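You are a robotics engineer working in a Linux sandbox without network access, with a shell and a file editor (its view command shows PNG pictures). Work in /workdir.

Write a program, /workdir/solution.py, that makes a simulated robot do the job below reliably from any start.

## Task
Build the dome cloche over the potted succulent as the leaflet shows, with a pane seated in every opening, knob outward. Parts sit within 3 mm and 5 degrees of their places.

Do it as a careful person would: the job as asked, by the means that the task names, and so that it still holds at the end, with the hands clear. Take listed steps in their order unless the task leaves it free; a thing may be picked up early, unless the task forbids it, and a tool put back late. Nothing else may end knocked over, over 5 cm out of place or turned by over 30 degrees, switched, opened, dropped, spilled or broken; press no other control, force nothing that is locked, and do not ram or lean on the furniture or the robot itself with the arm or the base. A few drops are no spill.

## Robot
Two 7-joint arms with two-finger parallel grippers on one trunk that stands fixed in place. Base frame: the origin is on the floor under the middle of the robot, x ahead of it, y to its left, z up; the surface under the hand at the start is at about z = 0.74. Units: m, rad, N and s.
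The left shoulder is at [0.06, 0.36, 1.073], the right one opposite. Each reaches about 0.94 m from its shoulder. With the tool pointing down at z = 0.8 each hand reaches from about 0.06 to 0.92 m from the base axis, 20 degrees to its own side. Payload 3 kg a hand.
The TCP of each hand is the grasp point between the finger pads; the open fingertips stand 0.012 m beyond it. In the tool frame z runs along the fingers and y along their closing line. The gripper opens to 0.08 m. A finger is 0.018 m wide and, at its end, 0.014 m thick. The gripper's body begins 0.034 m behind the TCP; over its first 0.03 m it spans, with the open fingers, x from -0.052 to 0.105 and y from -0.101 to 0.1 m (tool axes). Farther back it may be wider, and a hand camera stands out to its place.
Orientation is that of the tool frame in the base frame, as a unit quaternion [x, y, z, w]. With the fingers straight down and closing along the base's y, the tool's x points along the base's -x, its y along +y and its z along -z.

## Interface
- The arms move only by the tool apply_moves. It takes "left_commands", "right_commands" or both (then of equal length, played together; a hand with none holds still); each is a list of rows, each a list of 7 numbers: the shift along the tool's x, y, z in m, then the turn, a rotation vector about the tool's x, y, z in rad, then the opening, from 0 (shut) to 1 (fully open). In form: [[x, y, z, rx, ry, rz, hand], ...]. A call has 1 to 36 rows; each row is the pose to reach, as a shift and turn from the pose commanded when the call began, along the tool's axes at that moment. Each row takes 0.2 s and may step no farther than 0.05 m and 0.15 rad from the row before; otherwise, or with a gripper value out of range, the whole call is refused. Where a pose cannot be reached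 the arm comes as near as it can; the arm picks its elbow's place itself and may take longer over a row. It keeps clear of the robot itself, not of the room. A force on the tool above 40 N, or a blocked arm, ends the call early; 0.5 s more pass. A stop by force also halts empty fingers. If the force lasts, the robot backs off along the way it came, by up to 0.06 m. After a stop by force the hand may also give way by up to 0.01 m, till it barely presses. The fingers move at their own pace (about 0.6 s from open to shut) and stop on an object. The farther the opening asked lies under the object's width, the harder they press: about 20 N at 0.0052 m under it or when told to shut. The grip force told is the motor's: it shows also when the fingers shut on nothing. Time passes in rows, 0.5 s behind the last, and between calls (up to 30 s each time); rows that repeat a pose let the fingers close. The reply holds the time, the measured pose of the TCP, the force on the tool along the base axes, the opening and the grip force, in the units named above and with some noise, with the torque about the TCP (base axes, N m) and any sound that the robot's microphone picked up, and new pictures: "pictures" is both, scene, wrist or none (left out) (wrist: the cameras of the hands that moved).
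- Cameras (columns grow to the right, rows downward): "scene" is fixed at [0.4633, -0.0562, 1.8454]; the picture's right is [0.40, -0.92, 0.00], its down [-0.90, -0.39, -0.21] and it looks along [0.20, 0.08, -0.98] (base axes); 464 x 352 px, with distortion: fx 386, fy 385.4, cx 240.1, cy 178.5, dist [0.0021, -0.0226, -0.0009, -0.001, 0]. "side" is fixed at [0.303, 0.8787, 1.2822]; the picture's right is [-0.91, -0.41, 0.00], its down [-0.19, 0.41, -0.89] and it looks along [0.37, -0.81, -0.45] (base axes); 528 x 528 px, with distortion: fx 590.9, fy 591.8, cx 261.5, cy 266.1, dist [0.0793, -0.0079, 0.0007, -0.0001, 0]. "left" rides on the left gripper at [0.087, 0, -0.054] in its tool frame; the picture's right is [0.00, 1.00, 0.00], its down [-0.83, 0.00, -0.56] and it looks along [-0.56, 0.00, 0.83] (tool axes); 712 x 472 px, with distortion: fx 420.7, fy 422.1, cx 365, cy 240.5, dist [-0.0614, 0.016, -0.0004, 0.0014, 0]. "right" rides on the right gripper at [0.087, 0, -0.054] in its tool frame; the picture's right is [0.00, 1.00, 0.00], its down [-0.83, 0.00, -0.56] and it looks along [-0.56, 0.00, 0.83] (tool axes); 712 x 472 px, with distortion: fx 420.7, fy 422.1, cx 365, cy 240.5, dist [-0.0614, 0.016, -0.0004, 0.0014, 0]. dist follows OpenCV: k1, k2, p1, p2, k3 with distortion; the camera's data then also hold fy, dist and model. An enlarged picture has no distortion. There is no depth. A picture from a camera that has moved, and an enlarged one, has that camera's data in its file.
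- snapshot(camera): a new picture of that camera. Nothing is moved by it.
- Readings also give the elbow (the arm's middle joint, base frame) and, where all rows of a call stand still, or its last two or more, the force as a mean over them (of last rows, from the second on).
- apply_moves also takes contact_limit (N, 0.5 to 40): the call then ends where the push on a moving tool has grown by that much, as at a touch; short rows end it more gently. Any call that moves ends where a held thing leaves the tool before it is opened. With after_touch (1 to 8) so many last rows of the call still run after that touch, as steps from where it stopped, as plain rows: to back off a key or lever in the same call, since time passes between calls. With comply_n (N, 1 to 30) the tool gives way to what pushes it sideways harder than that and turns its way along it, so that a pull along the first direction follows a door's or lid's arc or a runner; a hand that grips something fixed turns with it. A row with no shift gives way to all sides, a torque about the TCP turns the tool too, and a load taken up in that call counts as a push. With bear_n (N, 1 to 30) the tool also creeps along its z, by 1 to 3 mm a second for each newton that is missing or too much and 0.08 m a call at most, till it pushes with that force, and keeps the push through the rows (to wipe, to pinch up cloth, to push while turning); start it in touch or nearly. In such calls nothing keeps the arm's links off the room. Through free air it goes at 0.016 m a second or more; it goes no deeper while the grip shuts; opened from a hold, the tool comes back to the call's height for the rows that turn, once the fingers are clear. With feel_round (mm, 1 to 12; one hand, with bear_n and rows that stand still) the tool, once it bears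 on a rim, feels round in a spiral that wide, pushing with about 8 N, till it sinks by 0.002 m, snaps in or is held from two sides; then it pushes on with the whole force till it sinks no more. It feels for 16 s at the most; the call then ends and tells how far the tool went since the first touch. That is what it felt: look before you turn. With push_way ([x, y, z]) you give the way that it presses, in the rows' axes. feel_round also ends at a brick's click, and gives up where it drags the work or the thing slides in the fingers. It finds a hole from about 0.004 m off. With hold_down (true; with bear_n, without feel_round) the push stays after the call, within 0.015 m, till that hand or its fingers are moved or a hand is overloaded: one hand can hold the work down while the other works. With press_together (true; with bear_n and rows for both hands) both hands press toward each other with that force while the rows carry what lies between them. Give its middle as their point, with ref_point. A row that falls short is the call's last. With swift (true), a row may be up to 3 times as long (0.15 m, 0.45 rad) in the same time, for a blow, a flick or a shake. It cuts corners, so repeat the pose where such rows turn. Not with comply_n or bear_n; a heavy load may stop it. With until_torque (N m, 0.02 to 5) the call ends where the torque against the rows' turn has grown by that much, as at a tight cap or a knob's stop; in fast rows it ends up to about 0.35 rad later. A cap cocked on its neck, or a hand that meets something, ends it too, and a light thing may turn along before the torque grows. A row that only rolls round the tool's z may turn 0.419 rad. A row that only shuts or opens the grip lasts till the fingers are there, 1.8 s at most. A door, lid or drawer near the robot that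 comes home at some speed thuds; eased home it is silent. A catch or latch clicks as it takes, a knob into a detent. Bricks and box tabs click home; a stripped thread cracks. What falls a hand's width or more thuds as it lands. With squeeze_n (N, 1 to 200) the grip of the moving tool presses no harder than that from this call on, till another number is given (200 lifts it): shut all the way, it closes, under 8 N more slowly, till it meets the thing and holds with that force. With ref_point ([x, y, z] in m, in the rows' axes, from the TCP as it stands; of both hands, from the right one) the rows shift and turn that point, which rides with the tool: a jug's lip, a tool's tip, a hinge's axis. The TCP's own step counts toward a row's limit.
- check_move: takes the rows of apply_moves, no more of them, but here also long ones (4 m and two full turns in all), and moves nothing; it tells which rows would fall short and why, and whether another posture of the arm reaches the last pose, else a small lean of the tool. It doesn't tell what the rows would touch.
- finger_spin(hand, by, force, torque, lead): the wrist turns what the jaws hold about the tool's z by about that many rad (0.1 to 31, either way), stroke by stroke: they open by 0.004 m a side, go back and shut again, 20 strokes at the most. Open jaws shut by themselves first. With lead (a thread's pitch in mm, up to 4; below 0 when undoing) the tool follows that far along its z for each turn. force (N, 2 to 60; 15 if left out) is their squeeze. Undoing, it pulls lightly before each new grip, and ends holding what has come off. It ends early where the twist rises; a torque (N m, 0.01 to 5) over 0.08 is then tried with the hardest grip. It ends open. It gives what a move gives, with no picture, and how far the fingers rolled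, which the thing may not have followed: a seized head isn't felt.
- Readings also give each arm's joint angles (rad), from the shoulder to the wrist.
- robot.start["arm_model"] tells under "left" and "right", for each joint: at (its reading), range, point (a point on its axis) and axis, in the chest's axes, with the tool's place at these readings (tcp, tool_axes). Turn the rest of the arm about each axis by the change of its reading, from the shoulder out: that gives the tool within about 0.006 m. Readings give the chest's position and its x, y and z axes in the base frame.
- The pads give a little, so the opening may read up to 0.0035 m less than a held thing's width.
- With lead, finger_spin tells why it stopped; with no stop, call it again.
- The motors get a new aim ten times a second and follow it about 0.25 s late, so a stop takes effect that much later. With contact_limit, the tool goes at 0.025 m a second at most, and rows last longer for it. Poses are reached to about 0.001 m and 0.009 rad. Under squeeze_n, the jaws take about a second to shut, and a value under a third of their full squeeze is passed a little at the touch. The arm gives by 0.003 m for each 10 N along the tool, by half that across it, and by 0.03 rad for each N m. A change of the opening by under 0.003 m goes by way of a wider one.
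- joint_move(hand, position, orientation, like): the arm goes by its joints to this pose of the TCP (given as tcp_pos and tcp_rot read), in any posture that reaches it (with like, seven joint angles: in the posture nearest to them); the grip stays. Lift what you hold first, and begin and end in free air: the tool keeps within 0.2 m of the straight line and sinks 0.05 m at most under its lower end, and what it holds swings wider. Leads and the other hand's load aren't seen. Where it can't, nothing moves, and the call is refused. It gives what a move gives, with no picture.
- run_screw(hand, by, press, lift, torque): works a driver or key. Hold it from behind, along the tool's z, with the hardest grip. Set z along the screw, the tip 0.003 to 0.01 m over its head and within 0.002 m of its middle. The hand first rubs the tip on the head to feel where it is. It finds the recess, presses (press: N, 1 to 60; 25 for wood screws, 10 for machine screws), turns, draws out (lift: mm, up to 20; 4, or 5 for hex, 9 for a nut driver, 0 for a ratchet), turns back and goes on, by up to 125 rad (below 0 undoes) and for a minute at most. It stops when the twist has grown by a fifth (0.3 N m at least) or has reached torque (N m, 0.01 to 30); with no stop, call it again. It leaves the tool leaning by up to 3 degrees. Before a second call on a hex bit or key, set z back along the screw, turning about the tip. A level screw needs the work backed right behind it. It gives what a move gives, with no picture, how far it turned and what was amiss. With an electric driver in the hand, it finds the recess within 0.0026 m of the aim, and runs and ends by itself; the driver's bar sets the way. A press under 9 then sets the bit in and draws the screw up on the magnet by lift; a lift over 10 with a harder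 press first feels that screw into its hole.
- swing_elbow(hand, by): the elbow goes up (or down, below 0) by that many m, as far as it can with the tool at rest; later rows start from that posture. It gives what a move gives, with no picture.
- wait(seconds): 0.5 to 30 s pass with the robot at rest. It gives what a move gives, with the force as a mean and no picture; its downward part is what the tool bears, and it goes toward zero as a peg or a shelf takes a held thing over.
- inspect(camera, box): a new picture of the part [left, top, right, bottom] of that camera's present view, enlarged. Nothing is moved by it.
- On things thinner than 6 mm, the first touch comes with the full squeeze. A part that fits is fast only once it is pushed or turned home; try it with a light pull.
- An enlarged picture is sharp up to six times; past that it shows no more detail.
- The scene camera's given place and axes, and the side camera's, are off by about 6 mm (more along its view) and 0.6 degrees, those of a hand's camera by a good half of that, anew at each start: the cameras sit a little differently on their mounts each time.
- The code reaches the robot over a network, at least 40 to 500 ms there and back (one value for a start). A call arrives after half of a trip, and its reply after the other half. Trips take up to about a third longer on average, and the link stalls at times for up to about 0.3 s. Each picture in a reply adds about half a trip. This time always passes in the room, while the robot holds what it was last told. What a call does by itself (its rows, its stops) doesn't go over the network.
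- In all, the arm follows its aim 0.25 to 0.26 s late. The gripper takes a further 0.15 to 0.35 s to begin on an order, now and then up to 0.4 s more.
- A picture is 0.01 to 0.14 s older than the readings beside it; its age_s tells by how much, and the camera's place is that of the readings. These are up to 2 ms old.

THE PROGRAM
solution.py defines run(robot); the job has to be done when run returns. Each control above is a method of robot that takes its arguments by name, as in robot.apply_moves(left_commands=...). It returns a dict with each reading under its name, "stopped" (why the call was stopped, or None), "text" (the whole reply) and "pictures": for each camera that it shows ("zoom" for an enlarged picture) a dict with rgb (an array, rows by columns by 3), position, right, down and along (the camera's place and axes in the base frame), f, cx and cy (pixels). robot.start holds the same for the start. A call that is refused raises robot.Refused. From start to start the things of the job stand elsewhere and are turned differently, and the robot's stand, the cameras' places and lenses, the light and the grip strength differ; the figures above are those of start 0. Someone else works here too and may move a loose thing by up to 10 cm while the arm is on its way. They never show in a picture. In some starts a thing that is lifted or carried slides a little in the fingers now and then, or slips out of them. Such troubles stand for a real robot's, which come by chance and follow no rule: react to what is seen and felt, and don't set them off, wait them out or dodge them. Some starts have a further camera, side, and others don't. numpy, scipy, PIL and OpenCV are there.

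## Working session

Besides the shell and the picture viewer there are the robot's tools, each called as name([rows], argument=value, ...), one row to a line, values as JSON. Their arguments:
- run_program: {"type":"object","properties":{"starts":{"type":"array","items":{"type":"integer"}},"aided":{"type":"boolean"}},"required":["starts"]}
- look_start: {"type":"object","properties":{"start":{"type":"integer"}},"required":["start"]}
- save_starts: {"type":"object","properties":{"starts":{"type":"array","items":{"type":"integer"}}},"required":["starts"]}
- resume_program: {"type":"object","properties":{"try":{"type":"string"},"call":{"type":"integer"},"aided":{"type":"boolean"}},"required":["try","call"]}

Start 0 reads:
t: 0.0
left_tcp_pos: [0.6583, 0.1398, 0.9872]
left_tcp_rot: [0.0, 1.0, 0.0, 0.0]
left_force: [-0.4, 0.5, 0.0]
left_moment: [0.01, -0.03, -0.01]
left_opening: 0.08
left_gripper_force: 0.0
left_joint angles: [0.281, 0.351, 0.079, 1.817, -0.033, 0.974, 0.375]
left_elbow: [0.2378, 0.3042, 1.3437]
right_tcp_pos: [0.5627, -0.3405, 1.0254]
right_tcp_rot: [0.0, 1.0, 0.0, 0.0]
right_force: [-0.1, -0.1, 0.2]
right_moment: [0.0, 0.01, 0.01]
right_opening: 0.0801
right_gripper_force: 0.1
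right_joint angles: [0.038, -0.079, 0.0, 2.288, 0.0, 0.934, 0.038]
right_elbow: [0.1161, -0.3589, 1.3927]
chest position: [-0.0, -0.0002, 1.0729]
chest axes: [[1.0, 0.0004, 0.0], [-0.0004, 1.0, 0.0], [0.0, 0.0, 1.0]]
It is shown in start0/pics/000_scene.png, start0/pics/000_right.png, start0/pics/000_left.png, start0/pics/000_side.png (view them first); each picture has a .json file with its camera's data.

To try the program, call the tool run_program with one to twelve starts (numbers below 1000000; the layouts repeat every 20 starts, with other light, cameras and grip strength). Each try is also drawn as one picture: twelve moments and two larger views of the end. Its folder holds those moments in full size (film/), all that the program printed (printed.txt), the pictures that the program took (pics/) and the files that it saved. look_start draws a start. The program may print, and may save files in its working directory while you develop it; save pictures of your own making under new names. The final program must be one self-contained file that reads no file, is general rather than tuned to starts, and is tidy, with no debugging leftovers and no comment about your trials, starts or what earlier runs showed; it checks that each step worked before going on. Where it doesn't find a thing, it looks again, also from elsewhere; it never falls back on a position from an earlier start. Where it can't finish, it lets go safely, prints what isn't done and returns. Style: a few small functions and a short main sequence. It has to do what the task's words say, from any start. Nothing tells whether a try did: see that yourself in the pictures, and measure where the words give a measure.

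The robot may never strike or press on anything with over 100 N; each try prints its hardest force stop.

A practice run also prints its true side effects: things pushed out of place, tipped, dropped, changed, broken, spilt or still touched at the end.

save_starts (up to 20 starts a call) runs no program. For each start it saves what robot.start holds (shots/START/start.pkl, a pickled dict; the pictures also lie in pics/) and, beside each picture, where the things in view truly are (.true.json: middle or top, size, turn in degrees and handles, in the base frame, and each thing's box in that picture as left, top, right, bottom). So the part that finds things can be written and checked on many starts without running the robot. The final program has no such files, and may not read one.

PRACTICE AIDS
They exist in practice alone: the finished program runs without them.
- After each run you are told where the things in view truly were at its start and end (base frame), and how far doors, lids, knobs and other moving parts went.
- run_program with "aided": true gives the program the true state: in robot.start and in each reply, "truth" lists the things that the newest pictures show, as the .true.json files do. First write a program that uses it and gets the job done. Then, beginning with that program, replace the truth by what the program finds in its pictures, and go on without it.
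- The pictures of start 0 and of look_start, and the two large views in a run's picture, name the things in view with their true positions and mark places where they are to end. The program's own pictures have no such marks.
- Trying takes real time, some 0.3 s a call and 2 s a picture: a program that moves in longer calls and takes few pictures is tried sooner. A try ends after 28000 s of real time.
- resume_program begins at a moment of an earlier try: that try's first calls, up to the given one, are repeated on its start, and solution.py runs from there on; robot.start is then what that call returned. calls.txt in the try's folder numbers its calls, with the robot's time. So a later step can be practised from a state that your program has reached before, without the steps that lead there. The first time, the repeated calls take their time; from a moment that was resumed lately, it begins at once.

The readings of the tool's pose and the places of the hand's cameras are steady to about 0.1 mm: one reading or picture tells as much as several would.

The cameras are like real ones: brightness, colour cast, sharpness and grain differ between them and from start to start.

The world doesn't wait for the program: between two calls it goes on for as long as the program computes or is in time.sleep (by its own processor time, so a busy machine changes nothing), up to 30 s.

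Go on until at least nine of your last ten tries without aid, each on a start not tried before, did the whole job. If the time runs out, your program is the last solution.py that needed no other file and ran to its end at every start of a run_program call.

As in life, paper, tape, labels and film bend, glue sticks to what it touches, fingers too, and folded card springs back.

```bash
cd /workdir; ls -laR . | head -50; cat start0/pics/*.json; nproc; python3 -V
```

```text
.:
total 16
drwxr-xr-x  4 agent agent 4096 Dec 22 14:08 .
drwxr-xr-x 22 root  root  4096 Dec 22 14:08 ..
drwxr-xr-x  2 agent agent 4096 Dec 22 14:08 pics
drwxr-xr-x  3 agent agent 4096 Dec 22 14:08 start0

./pics:
total 8
drwxr-xr-x 2 agent agent 4096 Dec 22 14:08 .
drwxr-xr-x 4 agent agent 4096 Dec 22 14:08 ..

./start0:
total 12
drwxr-xr-x 3 agent agent 4096 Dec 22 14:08 .
drwxr-xr-x 4 agent agent 4096 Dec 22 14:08 ..
drwxr-xr-x 2 agent agent 4096 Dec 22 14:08 pics

./start0/pics:
total 1632
drwxr-xr-x 2 agent agent   4096 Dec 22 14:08 .
drwxr-xr-x 3 agent agent   4096 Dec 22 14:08 ..
-rw-r--r-- 1 agent agent    275 Jan  1  1970 000_left.json
-rw-r--r-- 1 agent agent 471660 Jan  1  1970 000_left.png
-rw-r--r-- 1 agent agent    273 Jan  1  1970 000_right.json
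-rw-r--r-- 1 agent agent 441341 Jan  1  1970 000_right.png
-rw-r--r-- 1 agent agent    277 Jan  1  1970 000_scene.json
-rw-r--r-- 1 agent agent 279817 Jan  1  1970 000_scene.png
-rw-r--r-- 1 agent agent    277 Jan  1  1970 000_side.json
-rw-r--r-- 1 agent agent 445820 Jan  1  1970 000_side.png
{"position": [0.5721, 0.1402, 1.0412], "right": [-0.0005, 1.0, -0.0015], "down": [0.8271, 0.0013, 0.5621], "along": [0.5621, -0.0009, -0.8271], "f": 420.7, "cx": 365.0, "cy": 240.5, "fy": 422.1, "dist": [-0.0614, 0.016, -0.0004, 0.0014, 0], "model": "radial", "age_s": 0.016}{"position": [0.4758, -0.3405, 1.079], "right": [-0.0005, 1.0, -0.0013], "down": [0.8272, 0.0012, 0.562], "along": [0.562, -0.0009, -0.8272], "f": 420.7, "cx": 365.0, "cy": 240.5, "fy": 422.1, "dist": [-0.0614, 0.016, -0.0004, 0.0014, 0], "model": "radial", "age_s": 0.015}{"position": [0.4633, -0.0562, 1.8454], "right": [0.3955, -0.9185, 0.0], "down": [-0.8974, -0.3864, -0.2131], "along": [0.1957, 0.0843, -0.977], "f": 386.0, "cx": 240.1, "cy": 178.5, "fy": 385.4, "dist": [0.0021, -0.0226, -0.0009, -0.001, 0], "model": "radial", "age_s": 0.029}{"position": [0.303, 0.8787, 1.2822], "right": [-0.9111, -0.4121, 0.0], "down": [-0.1869, 0.4132, -0.8913], "along": [0.3673, -0.8121, -0.4535], "f": 590.9, "cx": 261.5, "cy": 266.1, "fy": 591.8, "dist": [0.0793, -0.0079, 0.0007, -0.0001, 0], "model": "radial", "age_s": 0.041}2
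Python 3.13.15
```

View /workdir/start0/pics/000_scene.png

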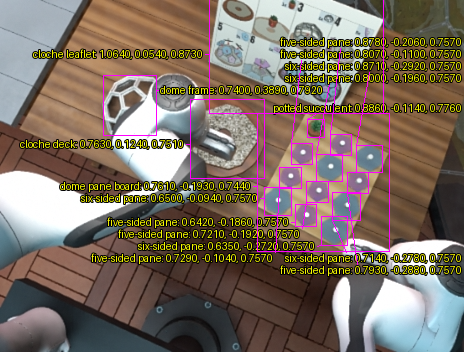

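View /workdir/start0/pics/000_side.png

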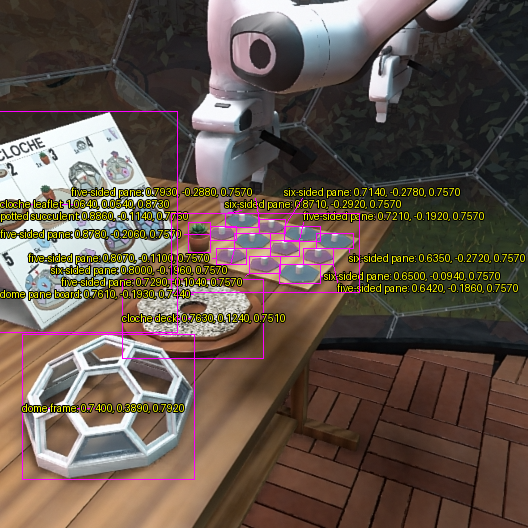

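View /workdir/start0/pics/000_left.png

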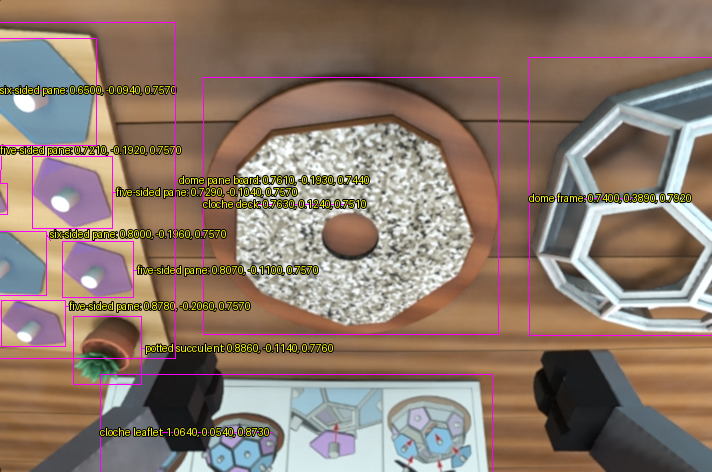

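View /workdir/start0/pics/000_right.png

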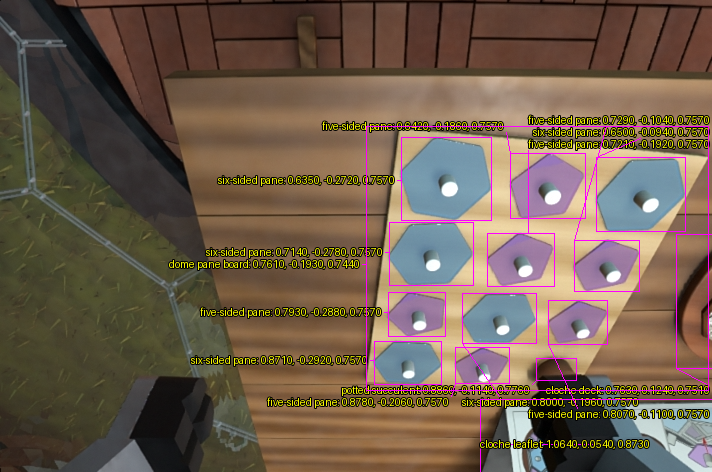

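save_starts(starts=[0,1,2,3,4,5,6,7,8,9,10,11,12,13,14,15,16,17,18,19])

```text
shots/0: start.pkl, pics/000_scene.true.json, pics/000_right.true.json, pics/000_left.true.json, pics/000_side.true.json
shots/1: start.pkl, pics/000_scene.true.json, pics/000_right.true.json, pics/000_left.true.json, pics/000_side.true.json
shots/2: start.pkl, pics/000_scene.true.json, pics/000_right.true.json, pics/000_left.true.json, pics/000_side.true.json
shots/3: start.pkl, pics/000_scene.true.json, pics/000_right.true.json, pics/000_left.true.json, pics/000_side.true.json
shots/4: start.pkl, pics/000_scene.true.json, pics/000_right.true.json, pics/000_left.true.json, pics/000_side.true.json
shots/5: start.pkl, pics/000_scene.true.json, pics/000_right.true.json, pics/000_left.true.json, pics/000_side.true.json
shots/6: start.pkl, pics/000_scene.true.json, pics/000_right.true.json, pics/000_left.true.json, pics/000_side.true.json
shots/7: start.pkl, pics/000_scene.true.json, pics/000_right.true.json, pics/000_left.true.json, pics/000_side.true.json
shots/8: start.pkl, pics/000_scene.true.json, pics/000_right.true.json, pics/000_left.true.json, pics/000_side.true.json
shots/9: start.pkl, pics/000_scene.true.json, pics/000_right.true.json, pics/000_left.true.json, pics/000_side.true.json
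shots/10: start.pkl, pics/000_scene.true.json, pics/000_right.true.json, pics/000_left.true.json, pics/000_side.true.json
shots/11: start.pkl, pics/000_scene.true.json, pics/000_right.true.json, pics/000_left.true.json, pics/000_side.true.json
shots/12: start.pkl, pics/000_scene.true.json, pics/000_right.true.json, pics/000_left.true.json, pics/000_side.true.json
shots/13: start.pkl, pics/000_scene.true.json, pics/000_right.true.json, pics/000_left.true.json, pics/000_side.true.json
shots/14: start.pkl, pics/000_scene.true.json, pics/000_right.true.json, pics/000_left.true.json, pics/000_side.true.json
shots/15: start.pkl, pics/000_scene.true.json, pics/000_right.true.json, pics/000_left.true.json, pics/000_side.true.json
shots/16: start.pkl, pics/000_scene.true.json, pics/000_right.true.json, pics/000_left.true.json, pics/000_side.true.json
shots/17: start.pkl, pics/000_scene.true.json, pics/000_right.true.json, pics/000_left.true.json, pics/000_side.true.json
shots/18: start.pkl, pics/000_scene.true.json, pics/000_right.true.json, pics/000_left.true.json, pics/000_side.true.json
shots/19: start.pkl, pics/000_scene.true.json, pics/000_right.true.json, pics/000_left.true.json, pics/000_side.true.json
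```

```bash
cd /workdir; ls -R shots | head -40; cat shots/0/pics/*scene.true.json; python3 -c "
import pickle
d=pickle.load(open('shots/0/start.pkl','rb'))
for k,v in d.items():
    if k!='pictures': print(k,repr(v))
print({k:list(v) for k,v in d['pictures'].items()})
"; pip list 2>/dev/null; free -g
```

```text
shots:
0
1
10
11
12
13
14
15
16
17
18
19
2
3
4
5
6
7
8
9

shots/0:
pics
start.pkl

shots/0/pics:
000_left.json
000_left.png
000_left.true.json
000_right.json
000_right.png
000_right.true.json
000_scene.json
000_scene.png
000_scene.true.json
000_side.json
000_side.png
000_side.true.json

{"time_s": 0.0, "things": [{"name": "cloche deck", "centre": [0.763, 0.124, 0.751], "size": [0.242, 0.241, 0.022], "yaw": -101.0, "tilt": 0, "foot_top_z": [0.74, 0.762], "box": [190, 99, 264, 178]}, {"name": "dome frame", "centre": [0.74, 0.389, 0.792], "size": [0.212, 0.223, 0.104], "yaw": -91.0, "tilt": 0, "foot_top_z": [0.74, 0.843], "box": [103, 75, 156, 135]}, {"name": "potted succulent", "centre": [0.886, -0.114, 0.776], "size": [0.047, 0.047, 0.057], "yaw": 85.0, "tilt": 0, "foot_top_z": [0.748, 0.805], "box": [307, 119, 324, 137]}, {"name": "five-sided pane", "centre": [0.721, -0.192, 0.757], "size": [0.06, 0.063, 0.019], "yaw": 85.0, "tilt": 0, "foot_top_z": [0.748, 0.767], "box": [306, 181, 328, 202]}, {"name": "six-sided pane", "centre": [0.65, -0.094, 0.757], "size": [0.071, 0.08, 0.019], "yaw": 122.0, "tilt": 0, "foot_top_z": [0.748, 0.767], "box": [264, 187, 291, 215]}, {"name": "six-sided pane", "centre": [0.635, -0.272, 0.757], "size": [0.071, 0.08, 0.019], "yaw": 109.0, "tilt": 0, "foot_top_z": [0.748, 0.767], "box": [321, 216, 347, 245]}, {"name": "six-sided pane", "centre": [0.8, -0.196, 0.757], "size": [0.071, 0.08, 0.019], "yaw": 118.0, "tilt": 0, "foot_top_z":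 [0.748, 0.767], "box": [316, 154, 342, 181]}, {"name": "six-sided pane", "centre": [0.871, -0.292, 0.757], "size": [0.071, 0.08, 0.019], "yaw": 115.0, "tilt": 0, "foot_top_z": [0.748, 0.767], "box": [356, 145, 382, 172]}, {"name": "six-sided pane", "centre": [0.714, -0.278, 0.757], "size": [0.071, 0.08, 0.019], "yaw": 122.0, "tilt": 0, "foot_top_z": [0.748, 0.767], "box": [332, 192, 360, 220]}, {"name": "five-sided pane", "centre": [0.642, -0.186, 0.757], "size": [0.06, 0.063, 0.019], "yaw": 79.0, "tilt": 0, "foot_top_z": [0.748, 0.767], "box": [295, 204, 316, 226]}, {"name": "five-sided pane", "centre": [0.729, -0.104, 0.757], "size": [0.06, 0.063, 0.019], "yaw": 88.0, "tilt": 0, "foot_top_z": [0.748, 0.767], "box": [279, 167, 301, 188]}, {"name": "five-sided pane", "centre": [0.807, -0.11, 0.757], "size": [0.06, 0.063, 0.019], "yaw": 85.0, "tilt": 0, "foot_top_z": [0.748, 0.767], "box": [291, 143, 312, 164]}, {"name": "five-sided pane", "centre": [0.793, -0.288, 0.757], "size": [0.06, 0.063, 0.019], "yaw": 92.0, "tilt": 0, "foot_top_z": [0.748, 0.767], "box": [347, 172, 368, 193]}, {"name": "five-sided pane", "centre": [0.878, -0.206, 0.757], "size": [0.06, 0.063, 0.019], "yaw": 79.0, "tilt": 0, "foot_top_z": [0.748, 0.767], "box": [330, 134, 351, 155]}, {"name": "dome pane board", "centre": [0.761, -0.193, 0.744], "size": [0.27, 0.32, 0.008], "yaw": -95.0, "tilt": 0, "foot_top_z": [0.74, 0.748], "box": [257, 113, 389, 251]}, {"name": "cloche leaflet", "centre": [1.064, 0.054, 0.873], "size": [0.42, 0.193, 0.265], "yaw": -91.0, "tilt": 0, "foot_top_z": [0.74, 1.005], "box": [209, -6, 383, 113]}]}stopped None
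text 't: 0.0\nleft_tcp_pos: [0.6583, 0.1398, 0.9872]\nleft_tcp_rot: [0.0, 1.0, 0.0, 0.0]\nleft_force: [-0.4, 0.5, 0.0]\nleft_moment: [0.01, -0.03, -0.01]\nleft_opening: 0.08\nleft_gripper_force: 0.0\nleft_joint angles: [0.281, 0.351, 0.079, 1.817, -0.033, 0.974, 0.375]\nleft_elbow: [0.2378, 0.3042, 1.3437]\nright_tcp_pos: [0.5627, -0.3405, 1.0254]\nright_tcp_rot: [0.0, 1.0, 0.0, 0.0]\nright_force: [-0.1, -0.1, 0.2]\nright_moment: [0.0, 0.01, 0.01]\nright_opening: 0.0801\nright_gripper_force: 0.1\nright_joint angles: [0.038, -0.079, 0.0, 2.288, 0.0, 0.934, 0.038]\nright_elbow: [0.1161, -0.3589, 1.3927]\nchest position: [-0.0, -0.0002, 1.0729]\nchest axes: [[1.0, 0.0004, 0.0], [-0.0004, 1.0, 0.0], [0.0, 0.0, 1.0]]'
t 0.0
left_tcp_pos [0.6583, 0.1398, 0.9872]
left_tcp_rot [0.0, 1.0, 0.0, 0.0]
left_force [-0.4, 0.5, 0.0]
left_moment [0.01, -0.03, -0.01]
left_opening 0.08
left_gripper_force 0.0
left_joint angles [0.281, 0.351, 0.079, 1.817, -0.033, 0.974, 0.375]
left_elbow [0.2378, 0.3042, 1.3437]
right_tcp_pos [0.5627, -0.3405, 1.0254]
right_tcp_rot [0.0, 1.0, 0.0, 0.0]
right_force [-0.1, -0.1, 0.2]
right_moment [0.0, 0.01, 0.01]
right_opening 0.0801
right_gripper_force 0.1
right_joint angles [0.038, -0.079, 0.0, 2.288, 0.0, 0.934, 0.038]
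right_elbow [0.1161, -0.3589, 1.3927]
chest position [-0.0, -0.0002, 1.0729]
chest axes [[1.0, 0.0004, 0.0], [-0.0004, 1.0, 0.0], [0.0, 0.0, 1.0]]
arm_model {'left': {'at': [0.281, 0.35064, 0.07941, 1.81741, -0.03334, 0.97459, 0.37472], 'range': [[-2.86234, 2.86234], [-1.72788, 1.72788], [-2.86234, 2.86234], [0.10472, 3.03687], [-2.86234, 2.86234], [-0.57596, 3.12414], [-3.64774, 2.07694]], 'point': [[0.06, 0.36, 0.0], [0.06, 0.36, 0.0], [0.1643, 0.3299, 0.2968], [0.2367, 0.3022, 0.2685], [0.5766, 0.1717, 0.1213], [0.5766, 0.1717, 0.1213], [0.6585, 0.1395, 0.0143]], 'axis': [[0.0, 0.0, -1.0], [0.2774, 0.9608, 0.0], [-0.33, 0.0953, -0.9392], [0.3481, 0.9371, -0.0272], [-0.7704, 0.3025, 0.5612], [0.3657, 0.9308, 0.0003], [-0.0005, -0.0002, 1.0]], 'slides': [False, False, False, False, False, False, False], 'tcp': [0.6586, 0.1395, -0.0857], 'tool_axes': [[-1.0, -0.0004, -0.0005], [-0.0004, 1.0, 0.0002], [0.0005, 0.0002, -1.0]]}, 'right': {'at': [0.03822, -0.07889, 0.0, 2.28743, 0.0, 0.93288, 0.03787], 'range': [[-2.86234, 2.86234], [-1.72788, 1.72788], [-2.86234, 2.86234], [0.10472, 3.03687], [-2.86234, 2.86234], [-0.57596, 3.12414], [-3.64774, 2.07694]], 'point': [[0.06, -0.36, 0.0], [0.06, -0.36, 0.0], [0.0351, -0.361, 0.315], [0.1173, -0.3578, 0.3215], [0.4747, -0.3441, 0.1592], [0.4747, -0.3441, 0.1592], [0.5626, -0.3408, 0.0522]], 'axis': [[0.0, 0.0, 1.0], [-0.0382, 0.9993, 0.0], [-0.0788, -0.003, 0.9969], [-0.0383, 0.9993, 0.0], [0.8028, 0.0307, -0.5954], [-0.0383, 0.9993, 0.0], [0.0001, 0.0, -1.0]], 'slides': [False, False, False, False, False, False, False], 'tcp': [0.5626, -0.3408, -0.0478], 'tool_axes': [[-1.0, -0.0004, -0.0001], [-0.0004, 1.0, 0.0], [0.0001, 0.0, -1.0]]}}
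{'scene': ['position', 'right', 'down', 'along', 'f', 'cx', 'cy', 'fy', 'dist', 'model', 'age_s', 'rgb'], 'right': ['position', 'right', 'down', 'along', 'f', 'cx', 'cy', 'fy', 'dist', 'model', 'age_s', 'rgb'], 'left': ['position', 'right', 'down', 'along', 'f', 'cx', 'cy', 'fy', 'dist', 'model', 'age_s', 'rgb'], 'side': ['position', 'right', 'down', 'along', 'f', 'cx', 'cy', 'fy', 'dist', 'model', 'age_s', 'rgb']}
               total        used        free      shared  buff/cache   available
Mem:               3           0           3           0           0           3
Swap:              0           0           0
```

```bash
cd /workdir; cat > montage.py <<'E'
import sys,cv2,numpy as np
def montage(files,cols,out,scale=1.0,label=True):
    ims=[]
    for f in files:
        im=cv2.imread(f) if isinstance(f,str) else f
        im=cv2.resize(im,None,fx=scale,fy=scale,interpolation=cv2.INTER_AREA if scale<1 else cv2.INTER_CUBIC)
        if label and isinstance(f,str): cv2.putText(im,f[-28:],(3,12),0,0.4,(0,255,255),1)
        ims.append(im)
    h=max(i.shape[0] for i in ims);w=max(i.shape[1] for i in ims)
    rows=-(-len(ims)//cols)
    M=np.zeros((rows*h,cols*w,3),np.uint8)
    for k,i in enumerate(ims):
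        M[k//cols*h:k//cols*h+i.shape[0],k%cols*w:k%cols*w+i.shape[1]]=i
    cv2.imwrite(out,M)
if __name__=='__main__':
    montage(sys.argv[4:],int(sys.argv[2]),sys.argv[1],float(sys.argv[3]))
E
mkdir -p v; python3 montage.py v/a.png 4 1 $(for i in $(seq 0 11); do echo shots/$i/pics/000_scene.png; done)
python3 montage.py v/b.png 4 1 $(for i in $(seq 12 19); do echo shots/$i/pics/000_scene.png; done)
python3 - <<'E'
import json,pickle,glob
for s in range(20):
    d=pickle.load(open(f'shots/{s}/start.pkl','rb'))
    th={}
    for f in glob.glob(f'shots/{s}/pics/*.true.json'):
        for t in json.load(open(f))['things']: th[(t['name'],tuple(t['centre']))]=t
    print(s,list(d['pictures']),d['left_tcp_pos'],d['right_tcp_pos'],d['chest position'],d['pictures']['scene']['rgb'].shape,d['pictures']['left']['rgb'].shape)
    for (n,c),t in sorted(th.items()):
        if 'sided' not in n: print('    ',n,c,t['size'],t['yaw'],t['foot_top_z'])
    for n in('five','six'):
        l=[t for t in th.values() if n in t['name']]
        print('    ',n,len(l),l[0]['size'],[t['yaw'] for t in l])
E
```

```text
0 ['scene', 'right', 'left', 'side'] [0.6583, 0.1398, 0.9872] [0.5627, -0.3405, 1.0254] [-0.0, -0.0002, 1.0729] (352, 464, 3) (472, 712, 3)
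     cloche deck (0.763, 0.124, 0.751) [0.242, 0.241, 0.022] -101.0 [0.74, 0.762]
     cloche leaflet (1.064, 0.054, 0.873) [0.42, 0.193, 0.265] -91.0 [0.74, 1.005]
     dome frame (0.74, 0.389, 0.792) [0.212, 0.223, 0.104] -91.0 [0.74, 0.843]
     dome pane board (0.761, -0.193, 0.744) [0.27, 0.32, 0.008] -95.0 [0.74, 0.748]
     potted succulent (0.886, -0.114, 0.776) [0.047, 0.047, 0.057] 85.0 [0.748, 0.805]
     five 6 [0.06, 0.063, 0.019] [85.0, 79.0, 88.0, 85.0, 92.0, 79.0]
     six 5 [0.071, 0.08, 0.019] [122.0, 109.0, 118.0, 115.0, 122.0]
1 ['scene', 'right', 'left', 'side'] [0.516, 0.1583, 1.0393] [0.5405, -0.3704, 0.9906] [0.0001, -0.0001, 1.0729] (352, 464, 3) (472, 712, 3)
     cloche deck (0.794, 0.11, 0.751) [0.242, 0.241, 0.022] -88.0 [0.74, 0.762]
     dome frame (0.716, 0.401, 0.792) [0.212, 0.223, 0.104] -89.0 [0.74, 0.843]
     dome pane board (0.751, -0.188, 0.744) [0.27, 0.32, 0.008] -91.0 [0.74, 0.748]
     potted succulent (0.871, -0.101, 0.776) [0.047, 0.047, 0.057] 89.0 [0.748, 0.805]
     five 6 [0.06, 0.063, 0.019] [89.0, 83.0, 92.0, 89.0, 96.0, 83.0]
     six 5 [0.071, 0.08, 0.019] [126.0, 113.0, 122.0, 119.0, 126.0]
2 ['scene', 'right', 'left', 'side'] [0.6202, 0.1837, 0.9902] [0.5413, -0.3466, 0.9827] [-0.0001, 0.0001, 1.0731] (352, 464, 3) (472, 712, 3)
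     cloche deck (0.794, 0.099, 0.751) [0.242, 0.241, 0.022] -91.0 [0.74, 0.762]
     dome frame (0.769, 0.382, 0.792) [0.212, 0.223, 0.104] -83.0 [0.74, 0.843]
     dome pane board (0.755, -0.189, 0.744) [0.27, 0.32, 0.008] -90.0 [0.74, 0.748]
     potted succulent (0.875, -0.1, 0.776) [0.047, 0.047, 0.057] 90.0 [0.748, 0.805]
     five 6 [0.06, 0.063, 0.019] [90.0, 84.0, 93.0, 90.0, 97.0, 84.0]
     six 5 [0.071, 0.08, 0.019] [127.0, 114.0, 123.0, 120.0, 127.0]
3 ['scene', 'right', 'left', 'side'] [0.6325, 0.1108, 1.0635] [0.6087, -0.3154, 1.0025] [-0.0001, 0.0001, 1.0729] (352, 464, 3) (472, 712, 3)
     cloche deck (0.796, 0.109, 0.751) [0.242, 0.241, 0.022] -96.0 [0.74, 0.762]
     dome frame (0.747, 0.402, 0.792) [0.212, 0.223, 0.104] -90.0 [0.74, 0.843]
     dome pane board (0.755, -0.195, 0.744) [0.27, 0.32, 0.008] -90.0 [0.74, 0.748]
     potted succulent (0.874, -0.106, 0.776) [0.047, 0.047, 0.057] 90.0 [0.748, 0.805]
     five 6 [0.06, 0.063, 0.019] [90.0, 84.0, 93.0, 90.0, 97.0, 84.0]
     six 5 [0.071, 0.08, 0.019] [127.0, 114.0, 123.0, 120.0, 127.0]
4 ['scene', 'right', 'left', 'side'] [0.5244, 0.1974, 1.088] [0.504, -0.3223, 1.0335] [0.0001, 0.0, 1.0731] (352, 464, 3) (472, 712, 3)
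     cloche deck (0.803, 0.111, 0.751) [0.242, 0.241, 0.022] -96.0 [0.74, 0.762]
     dome frame (0.749, 0.384, 0.792) [0.212, 0.223, 0.104] -97.0 [0.74, 0.843]
     dome pane board (0.762, -0.195, 0.744) [0.27, 0.32, 0.008] -90.0 [0.74, 0.748]
     potted succulent (0.881, -0.107, 0.776) [0.047, 0.047, 0.057] 90.0 [0.748, 0.805]
     five 6 [0.06, 0.063, 0.019] [90.0, 84.0, 93.0, 90.0, 97.0, 84.0]
     six 5 [0.071, 0.08, 0.019] [127.0, 114.0, 123.0, 120.0, 127.0]
5 ['scene', 'right', 'left', 'side'] [0.618, 0.1217, 1.0407] [0.6036, -0.2838, 1.0544] [0.0001, 0.0001, 1.073] (352, 464, 3) (472, 712, 3)
     cloche deck (0.803, 0.137, 0.751) [0.242, 0.241, 0.022] -87.0 [0.74, 0.762]
     dome frame (0.714, 0.397, 0.792) [0.212, 0.223, 0.104] -92.0 [0.74, 0.843]
     dome pane board (0.749, -0.169, 0.744) [0.27, 0.32, 0.008] -81.0 [0.74, 0.748]
     potted succulent (0.853, -0.063, 0.776) [0.047, 0.047, 0.057] 99.0 [0.748, 0.805]
     five 6 [0.06, 0.063, 0.019] [99.0, 93.0, 102.0, 99.0, 106.0, 93.0]
     six 5 [0.071, 0.08, 0.019] [136.0, 123.0, 132.0, 129.0, 136.0]
6 ['scene', 'right', 'left', 'side'] [0.6138, 0.183, 1.0891] [0.5138, -0.3087, 0.9934] [0.0, 0.0001, 1.0729] (352, 464, 3) (472, 712, 3)
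     cloche deck (0.806, 0.095, 0.751) [0.242, 0.241, 0.022] -92.0 [0.74, 0.762]
     dome frame (0.766, 0.399, 0.792) [0.212, 0.223, 0.104] -83.0 [0.74, 0.843]
     dome pane board (0.762, -0.188, 0.744) [0.27, 0.32, 0.008] -89.0 [0.74, 0.748]
     potted succulent (0.878, -0.096, 0.776) [0.047, 0.047, 0.057] 91.0 [0.748, 0.805]
     five 6 [0.06, 0.063, 0.019] [91.0, 85.0, 94.0, 91.0, 98.0, 85.0]
     six 5 [0.071, 0.08, 0.019] [128.0, 115.0, 124.0, 121.0, 128.0]
7 ['scene', 'right', 'left', 'side'] [0.5296, 0.1584, 1.0202] [0.5432, -0.3213, 1.0549] [-0.0001, 0.0001, 1.0731] (352, 464, 3) (472, 712, 3)
     cloche deck (0.809, 0.144, 0.751) [0.242, 0.241, 0.022] -89.0 [0.74, 0.762]
     dome frame (0.753, 0.403, 0.792) [0.212, 0.223, 0.104] -86.0 [0.74, 0.843]
     dome pane board (0.746, -0.174, 0.744) [0.27, 0.32, 0.008] -85.0 [0.74, 0.748]
     potted succulent (0.856, -0.075, 0.776) [0.047, 0.047, 0.057] 95.0 [0.748, 0.805]
     five 6 [0.06, 0.063, 0.019] [95.0, 89.0, 98.0, 95.0, 102.0, 89.0]
     six 5 [0.071, 0.08, 0.019] [132.0, 119.0, 128.0, 125.0, 132.0]
8 ['scene', 'right', 'left', 'side'] [0.6201, 0.2015, 1.0869] [0.4618, -0.2666, 1.0004] [-0.0001, 0.0002, 1.0729] (352, 464, 3) (472, 712, 3)
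     cloche deck (0.778, 0.097, 0.751) [0.242, 0.241, 0.022] -95.0 [0.74, 0.762]
     dome frame (0.761, 0.387, 0.792) [0.212, 0.223, 0.104] -71.0 [0.74, 0.843]
     dome pane board (0.755, -0.195, 0.744) [0.27, 0.32, 0.008] -90.0 [0.74, 0.748]
     potted succulent (0.874, -0.106, 0.776) [0.047, 0.047, 0.057] 90.0 [0.748, 0.805]
     five 6 [0.06, 0.063, 0.019] [90.0, 84.0, 93.0, 90.0, 97.0, 84.0]
     six 5 [0.071, 0.08, 0.019] [127.0, 114.0, 123.0, 120.0, 127.0]
9 ['scene', 'right', 'left', 'side'] [0.5939, 0.1283, 1.0601] [0.5019, -0.3358, 1.0397] [-0.0, -0.0, 1.0729] (352, 464, 3) (472, 712, 3)
     cloche deck (0.741, 0.142, 0.751) [0.242, 0.241, 0.022] -90.0 [0.74, 0.762]
     dome frame (0.769, 0.4, 0.792) [0.212, 0.223, 0.104] -92.0 [0.74, 0.843]
     dome pane board (0.754, -0.188, 0.744) [0.27, 0.32, 0.008] -98.0 [0.74, 0.748]
     potted succulent (0.883, -0.116, 0.776) [0.047, 0.047, 0.057] 82.0 [0.748, 0.805]
     five 6 [0.06, 0.063, 0.019] [82.0, 76.0, 85.0, 82.0, 89.0, 76.0]
     six 5 [0.071, 0.08, 0.019] [119.0, 106.0, 115.0, 112.0, 119.0]
10 ['scene', 'right', 'left', 'side'] [0.6658, 0.1225, 1.0825] [0.5642, -0.3971, 1.0156] [0.0001, -0.0002, 1.073] (352, 464, 3) (472, 712, 3)
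     cloche deck (0.769, 0.108, 0.751) [0.242, 0.241, 0.022] -102.0 [0.74, 0.762]
     dome frame (0.771, 0.387, 0.792) [0.212, 0.223, 0.104] -95.0 [0.74, 0.843]
     dome pane board (0.755, -0.195, 0.744) [0.27, 0.32, 0.008] -90.0 [0.74, 0.748]
     potted succulent (0.874, -0.106, 0.776) [0.047, 0.047, 0.057] 90.0 [0.748, 0.805]
     five 6 [0.06, 0.063, 0.019] [90.0, 84.0, 93.0, 90.0, 97.0, 84.0]
     six 5 [0.071, 0.08, 0.019] [127.0, 114.0, 123.0, 120.0, 127.0]
11 ['scene', 'right', 'left', 'side'] [0.6877, 0.1258, 1.0717] [0.4482, -0.2937, 1.0156] [-0.0003, 0.0001, 1.0729] (352, 464, 3) (472, 712, 3)
     cloche deck (0.753, 0.116, 0.751) [0.242, 0.241, 0.022] -76.0 [0.74, 0.762]
     cloche leaflet (1.062, 0.064, 0.873) [0.42, 0.193, 0.265] -82.0 [0.74, 1.005]
     dome frame (0.731, 0.391, 0.792) [0.212, 0.223, 0.104] -87.0 [0.74, 0.843]
     dome pane board (0.755, -0.195, 0.744) [0.27, 0.32, 0.008] -90.0 [0.74, 0.748]
     potted succulent (0.874, -0.106, 0.776) [0.047, 0.047, 0.057] 90.0 [0.748, 0.805]
     five 6 [0.06, 0.063, 0.019] [90.0, 84.0, 93.0, 90.0, 97.0, 84.0]
     six 5 [0.071, 0.08, 0.019] [127.0, 114.0, 123.0, 120.0, 127.0]
12 ['scene', 'right', 'left', 'side'] [0.5844, 0.1481, 1.0631] [0.5435, -0.3955, 1.023] [0.0, 0.0001, 1.0729] (352, 464, 3) (472, 712, 3)
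     cloche deck (0.745, 0.108, 0.751) [0.242, 0.241, 0.022] -103.0 [0.74, 0.762]
     dome frame (0.762, 0.379, 0.792) [0.212, 0.223, 0.104] -92.0 [0.74, 0.843]
     dome pane board (0.755, -0.195, 0.744) [0.27, 0.32, 0.008] -90.0 [0.74, 0.748]
     potted succulent (0.874, -0.106, 0.776) [0.047, 0.047, 0.057] 90.0 [0.748, 0.805]
     five 6 [0.06, 0.063, 0.019] [90.0, 84.0, 93.0, 90.0, 97.0, 84.0]
     six 5 [0.071, 0.08, 0.019] [127.0, 114.0, 123.0, 120.0, 127.0]
13 ['scene', 'right', 'left', 'side'] [0.496, 0.1422, 1.0675] [0.4902, -0.3746, 1.0669] [-0.0001, -0.0001, 1.073] (352, 464, 3) (472, 712, 3)
     cloche deck (0.751, 0.09, 0.751) [0.242, 0.241, 0.022] -89.0 [0.74, 0.762]
     dome frame (0.753, 0.397, 0.792) [0.212, 0.223, 0.104] -72.0 [0.74, 0.843]
     potted succulent (0.874, -0.106, 0.776) [0.047, 0.047, 0.057] 90.0 [0.748, 0.805]
     five 6 [0.06, 0.063, 0.019] [90.0, 84.0, 93.0, 90.0, 97.0, 84.0]
     six 5 [0.071, 0.08, 0.019] [127.0, 114.0, 123.0, 120.0, 127.0]
14 ['scene', 'right', 'left', 'side'] [0.6514, 0.1711, 1.0512] [0.5157, -0.2954, 1.0607] [-0.0001, 0.0, 1.0729] (352, 464, 3) (472, 712, 3)
     cloche deck (0.769, 0.105, 0.751) [0.242, 0.241, 0.022] -93.0 [0.74, 0.762]
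     dome frame (0.769, 0.393, 0.792) [0.212, 0.223, 0.104] -83.0 [0.74, 0.843]
     dome pane board (0.755, -0.187, 0.744) [0.27, 0.32, 0.008] -94.0 [0.74, 0.748]
     potted succulent (0.88, -0.106, 0.776) [0.047, 0.047, 0.057] 86.0 [0.748, 0.805]
     five 6 [0.06, 0.063, 0.019] [86.0, 80.0, 89.0, 86.0, 93.0, 80.0]
     six 5 [0.071, 0.08, 0.019] [123.0, 110.0, 119.0, 116.0, 123.0]
15 ['scene', 'right', 'left', 'side'] [0.5613, 0.1449, 0.9856] [0.5341, -0.3628, 1.0629] [-0.0, -0.0001, 1.073] (352, 464, 3) (472, 712, 3)
     cloche deck (0.765, 0.112, 0.751) [0.242, 0.241, 0.022] -88.0 [0.74, 0.762]
     dome frame (0.728, 0.4, 0.792) [0.212, 0.223, 0.104] -94.0 [0.74, 0.843]
     dome pane board (0.756, -0.19, 0.744) [0.27, 0.32, 0.008] -94.0 [0.74, 0.748]
     potted succulent (0.881, -0.11, 0.776) [0.047, 0.047, 0.057] 86.0 [0.748, 0.805]
     five 6 [0.06, 0.063, 0.019] [86.0, 80.0, 89.0, 86.0, 93.0, 80.0]
     six 5 [0.071, 0.08, 0.019] [123.0, 110.0, 119.0, 116.0, 123.0]
16 ['scene', 'right', 'left', 'side'] [0.5932, 0.1223, 1.051] [0.5607, -0.3597, 1.029] [0.0001, -0.0, 1.073] (352, 464, 3) (472, 712, 3)
     cloche deck (0.762, 0.108, 0.751) [0.242, 0.241, 0.022] -81.0 [0.74, 0.762]
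     dome frame (0.751, 0.397, 0.792) [0.212, 0.223, 0.104] -75.0 [0.74, 0.843]
     dome pane board (0.755, -0.195, 0.744) [0.27, 0.32, 0.008] -90.0 [0.74, 0.748]
     potted succulent (0.874, -0.106, 0.776) [0.047, 0.047, 0.057] 90.0 [0.748, 0.805]
     five 6 [0.06, 0.063, 0.019] [90.0, 84.0, 93.0, 90.0, 97.0, 84.0]
     six 5 [0.071, 0.08, 0.019] [127.0, 114.0, 123.0, 120.0, 127.0]
17 ['scene', 'right', 'left', 'side'] [0.5316, 0.1209, 1.0458] [0.4747, -0.2688, 1.0771] [-0.0, -0.0002, 1.073] (352, 464, 3) (472, 712, 3)
     cloche deck (0.759, 0.1, 0.751) [0.242, 0.241, 0.022] -96.0 [0.74, 0.762]
     dome frame (0.732, 0.391, 0.792) [0.212, 0.223, 0.104] -87.0 [0.74, 0.843]
     dome pane board (0.755, -0.195, 0.744) [0.27, 0.32, 0.008] -90.0 [0.74, 0.748]
     potted succulent (0.874, -0.106, 0.776) [0.047, 0.047, 0.057] 90.0 [0.748, 0.805]
     five 6 [0.06, 0.063, 0.019] [90.0, 84.0, 93.0, 90.0, 97.0, 84.0]
     six 5 [0.071, 0.08, 0.019] [127.0, 114.0, 123.0, 120.0, 127.0]
18 ['scene', 'right', 'left', 'side'] [0.6094, 0.1836, 1.0364] [0.4654, -0.3254, 1.0595] [-0.0001, 0.0, 1.0732] (352, 464, 3) (472, 712, 3)
     cloche deck (0.786, 0.113, 0.751) [0.242, 0.241, 0.022] -92.0 [0.74, 0.762]
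     dome frame (0.722, 0.378, 0.792) [0.212, 0.223, 0.104] -84.0 [0.74, 0.843]
     potted succulent (0.87, -0.083, 0.776) [0.047, 0.047, 0.057] 93.0 [0.748, 0.805]
     five 6 [0.06, 0.063, 0.019] [93.0, 87.0, 96.0, 93.0, 100.0, 87.0]
     six 5 [0.071, 0.08, 0.019] [130.0, 117.0, 126.0, 123.0, 130.0]
19 ['scene', 'right', 'left', 'side'] [0.5225, 0.1879, 0.9946] [0.5676, -0.3447, 1.03] [0.0001, -0.0001, 1.073] (352, 464, 3) (472, 712, 3)
     cloche deck (0.754, 0.12, 0.751) [0.242, 0.241, 0.022] -102.0 [0.74, 0.762]
     dome frame (0.745, 0.399, 0.792) [0.212, 0.223, 0.104] -87.0 [0.74, 0.843]
     dome pane board (0.755, -0.195, 0.744) [0.27, 0.32, 0.008] -90.0 [0.74, 0.748]
     potted succulent (0.874, -0.106, 0.776) [0.047, 0.047, 0.057] 90.0 [0.748, 0.805]
     five 6 [0.06, 0.063, 0.019] [90.0, 84.0, 93.0, 90.0, 97.0, 84.0]
     six 5 [0.071, 0.08, 0.019] [127.0, 114.0, 123.0, 120.0, 127.0]
```

View /workdir/v/a.png

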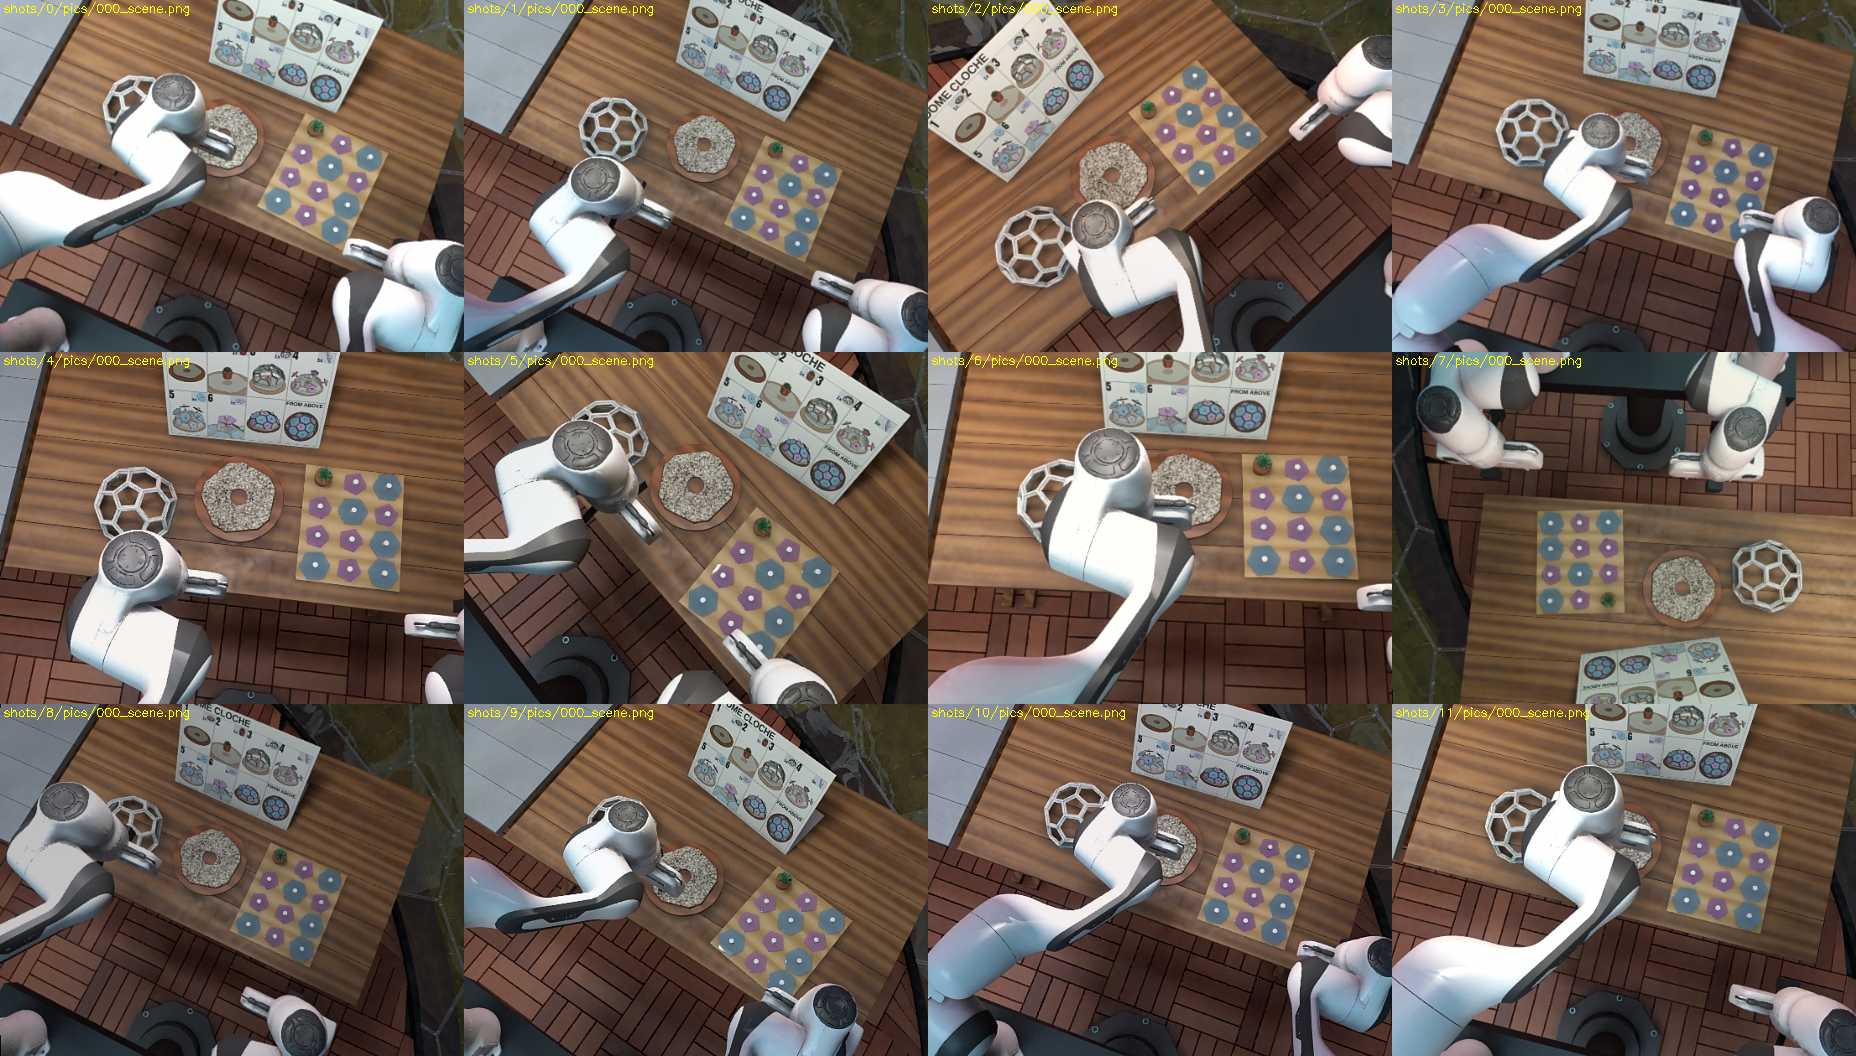

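```bash
cd /workdir; cat > lib0.py <<'E'
import numpy as np, cv2, pickle
from scipy.spatial.transform import Rotation as Rot
DOWN=np.diag([-1.,1,-1])
def Rz(a): return Rot.from_rotvec([0,0,a]).as_matrix()
def Ry(a): return Rot.from_rotvec([0,a,0]).as_matrix()
def Rx(a): return Rot.from_rotvec([a,0,0]).as_matrix()
class Arm:
    def __init__(s,robot,side):
        s.r=robot;s.side=side;st=robot.start
        s.p=np.array(st[side+'_tcp_pos']);s.R=Rot.from_quat(st[side+'_tcp_rot']).as_matrix();s.g=min(1,st[side+'_opening']/0.08)
    def rows(s,p,R,g,step,turn,n=None):
        d=s.R.T@(np.array(p)-s.p);w=Rot.from_matrix(s.R.T@R).as_rotvec()
        n=n or max(1,int(np.ceil(max(np.linalg.norm(d)/step,np.linalg.norm(w)/turn))))
        return [[*map(float,d*k/n),*map(float,w*k/n),float(g)] for k in range(1,n+1)]
    def go(s,p,R=None,g=None,step=0.04,turn=0.13,hold=0,**kw):
        R=s.R if R is None else R; g=s.g if g is None else g
        rows=s.rows(p,R,g,step,turn);rows+= [rows[-1]]*hold
        if len(rows)>36:
            Rm=s.R@Rot.from_rotvec(Rot.from_matrix(s.R.T@R).as_rotvec()/2).as_matrix()
            s.go((s.p+p)/2,Rm,g,step,turn);return s.go(p,R,g,step,turn,hold,**kw)
        o=s.r.apply_moves(**{s.side+'_commands':rows},**kw)
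        s.g=g;s.p=np.array(p,float);s.R=R
        mp=np.array(o[s.side+'_tcp_pos']);mR=Rot.from_quat(o[s.side+'_tcp_rot']).as_matrix()
        e=np.linalg.norm(mp-s.p);ea=Rot.from_matrix(mR.T@R).magnitude()
        print(s.side,'go',np.round(p,4),'err',np.round((mp-s.p)*1000,1),'%.4f'%ea,'stop',o['stopped'],'F',o[s.side+'_force'],'op',o[s.side+'_opening'],o[s.side+'_joint angles'])
        if o['stopped'] or e>0.004: print(o['text']);s.p=mp;s.R=mR
        return o
CAM=np.array([0.087,0,-0.054]);ALONG=np.array([-0.562,0,0.827])
def view(target,dist,R):
    return np.array(target)-R@(CAM+dist*ALONG)
E
cat lib0.py > solution.py; cat >> solution.py <<'E'
def run(robot):
    L=Arm(robot,'left');Rr=Arm(robot,'right')
    R=Ry(-0.45)@DOWN
    o=L.go(view([1.04,0.054,0.88],0.36,R),R,pictures='wrist')
    for box in ([120,60,360,240],[340,60,580,240],[120,200,360,400],[340,200,580,400]):
        robot.inspect(camera='left',box=box)
    R=Ry(0.0)@DOWN
    L.go(view([0.74,0.389,0.8],0.25,R),R,pictures='wrist')
    R=Ry(0.5)@DOWN
    L.go(view([0.74,0.389,0.8],0.27,R),R,pictures='wrist')
    robot.inspect(camera='left',box=[250,130,480,300])
    L.go(view([0.763,0.124,0.76],0.27,R),R,pictures='wrist')
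    Rr.go(view([0.76,-0.19,0.76],0.35,R),R,pictures='wrist')
    robot.inspect(camera='side',box=[10,320,200,490])
    robot.inspect(camera='side',box=[110,260,280,380])
    robot.inspect(camera='side',box=[170,200,280,290])
E
```

```text
(no output)
```

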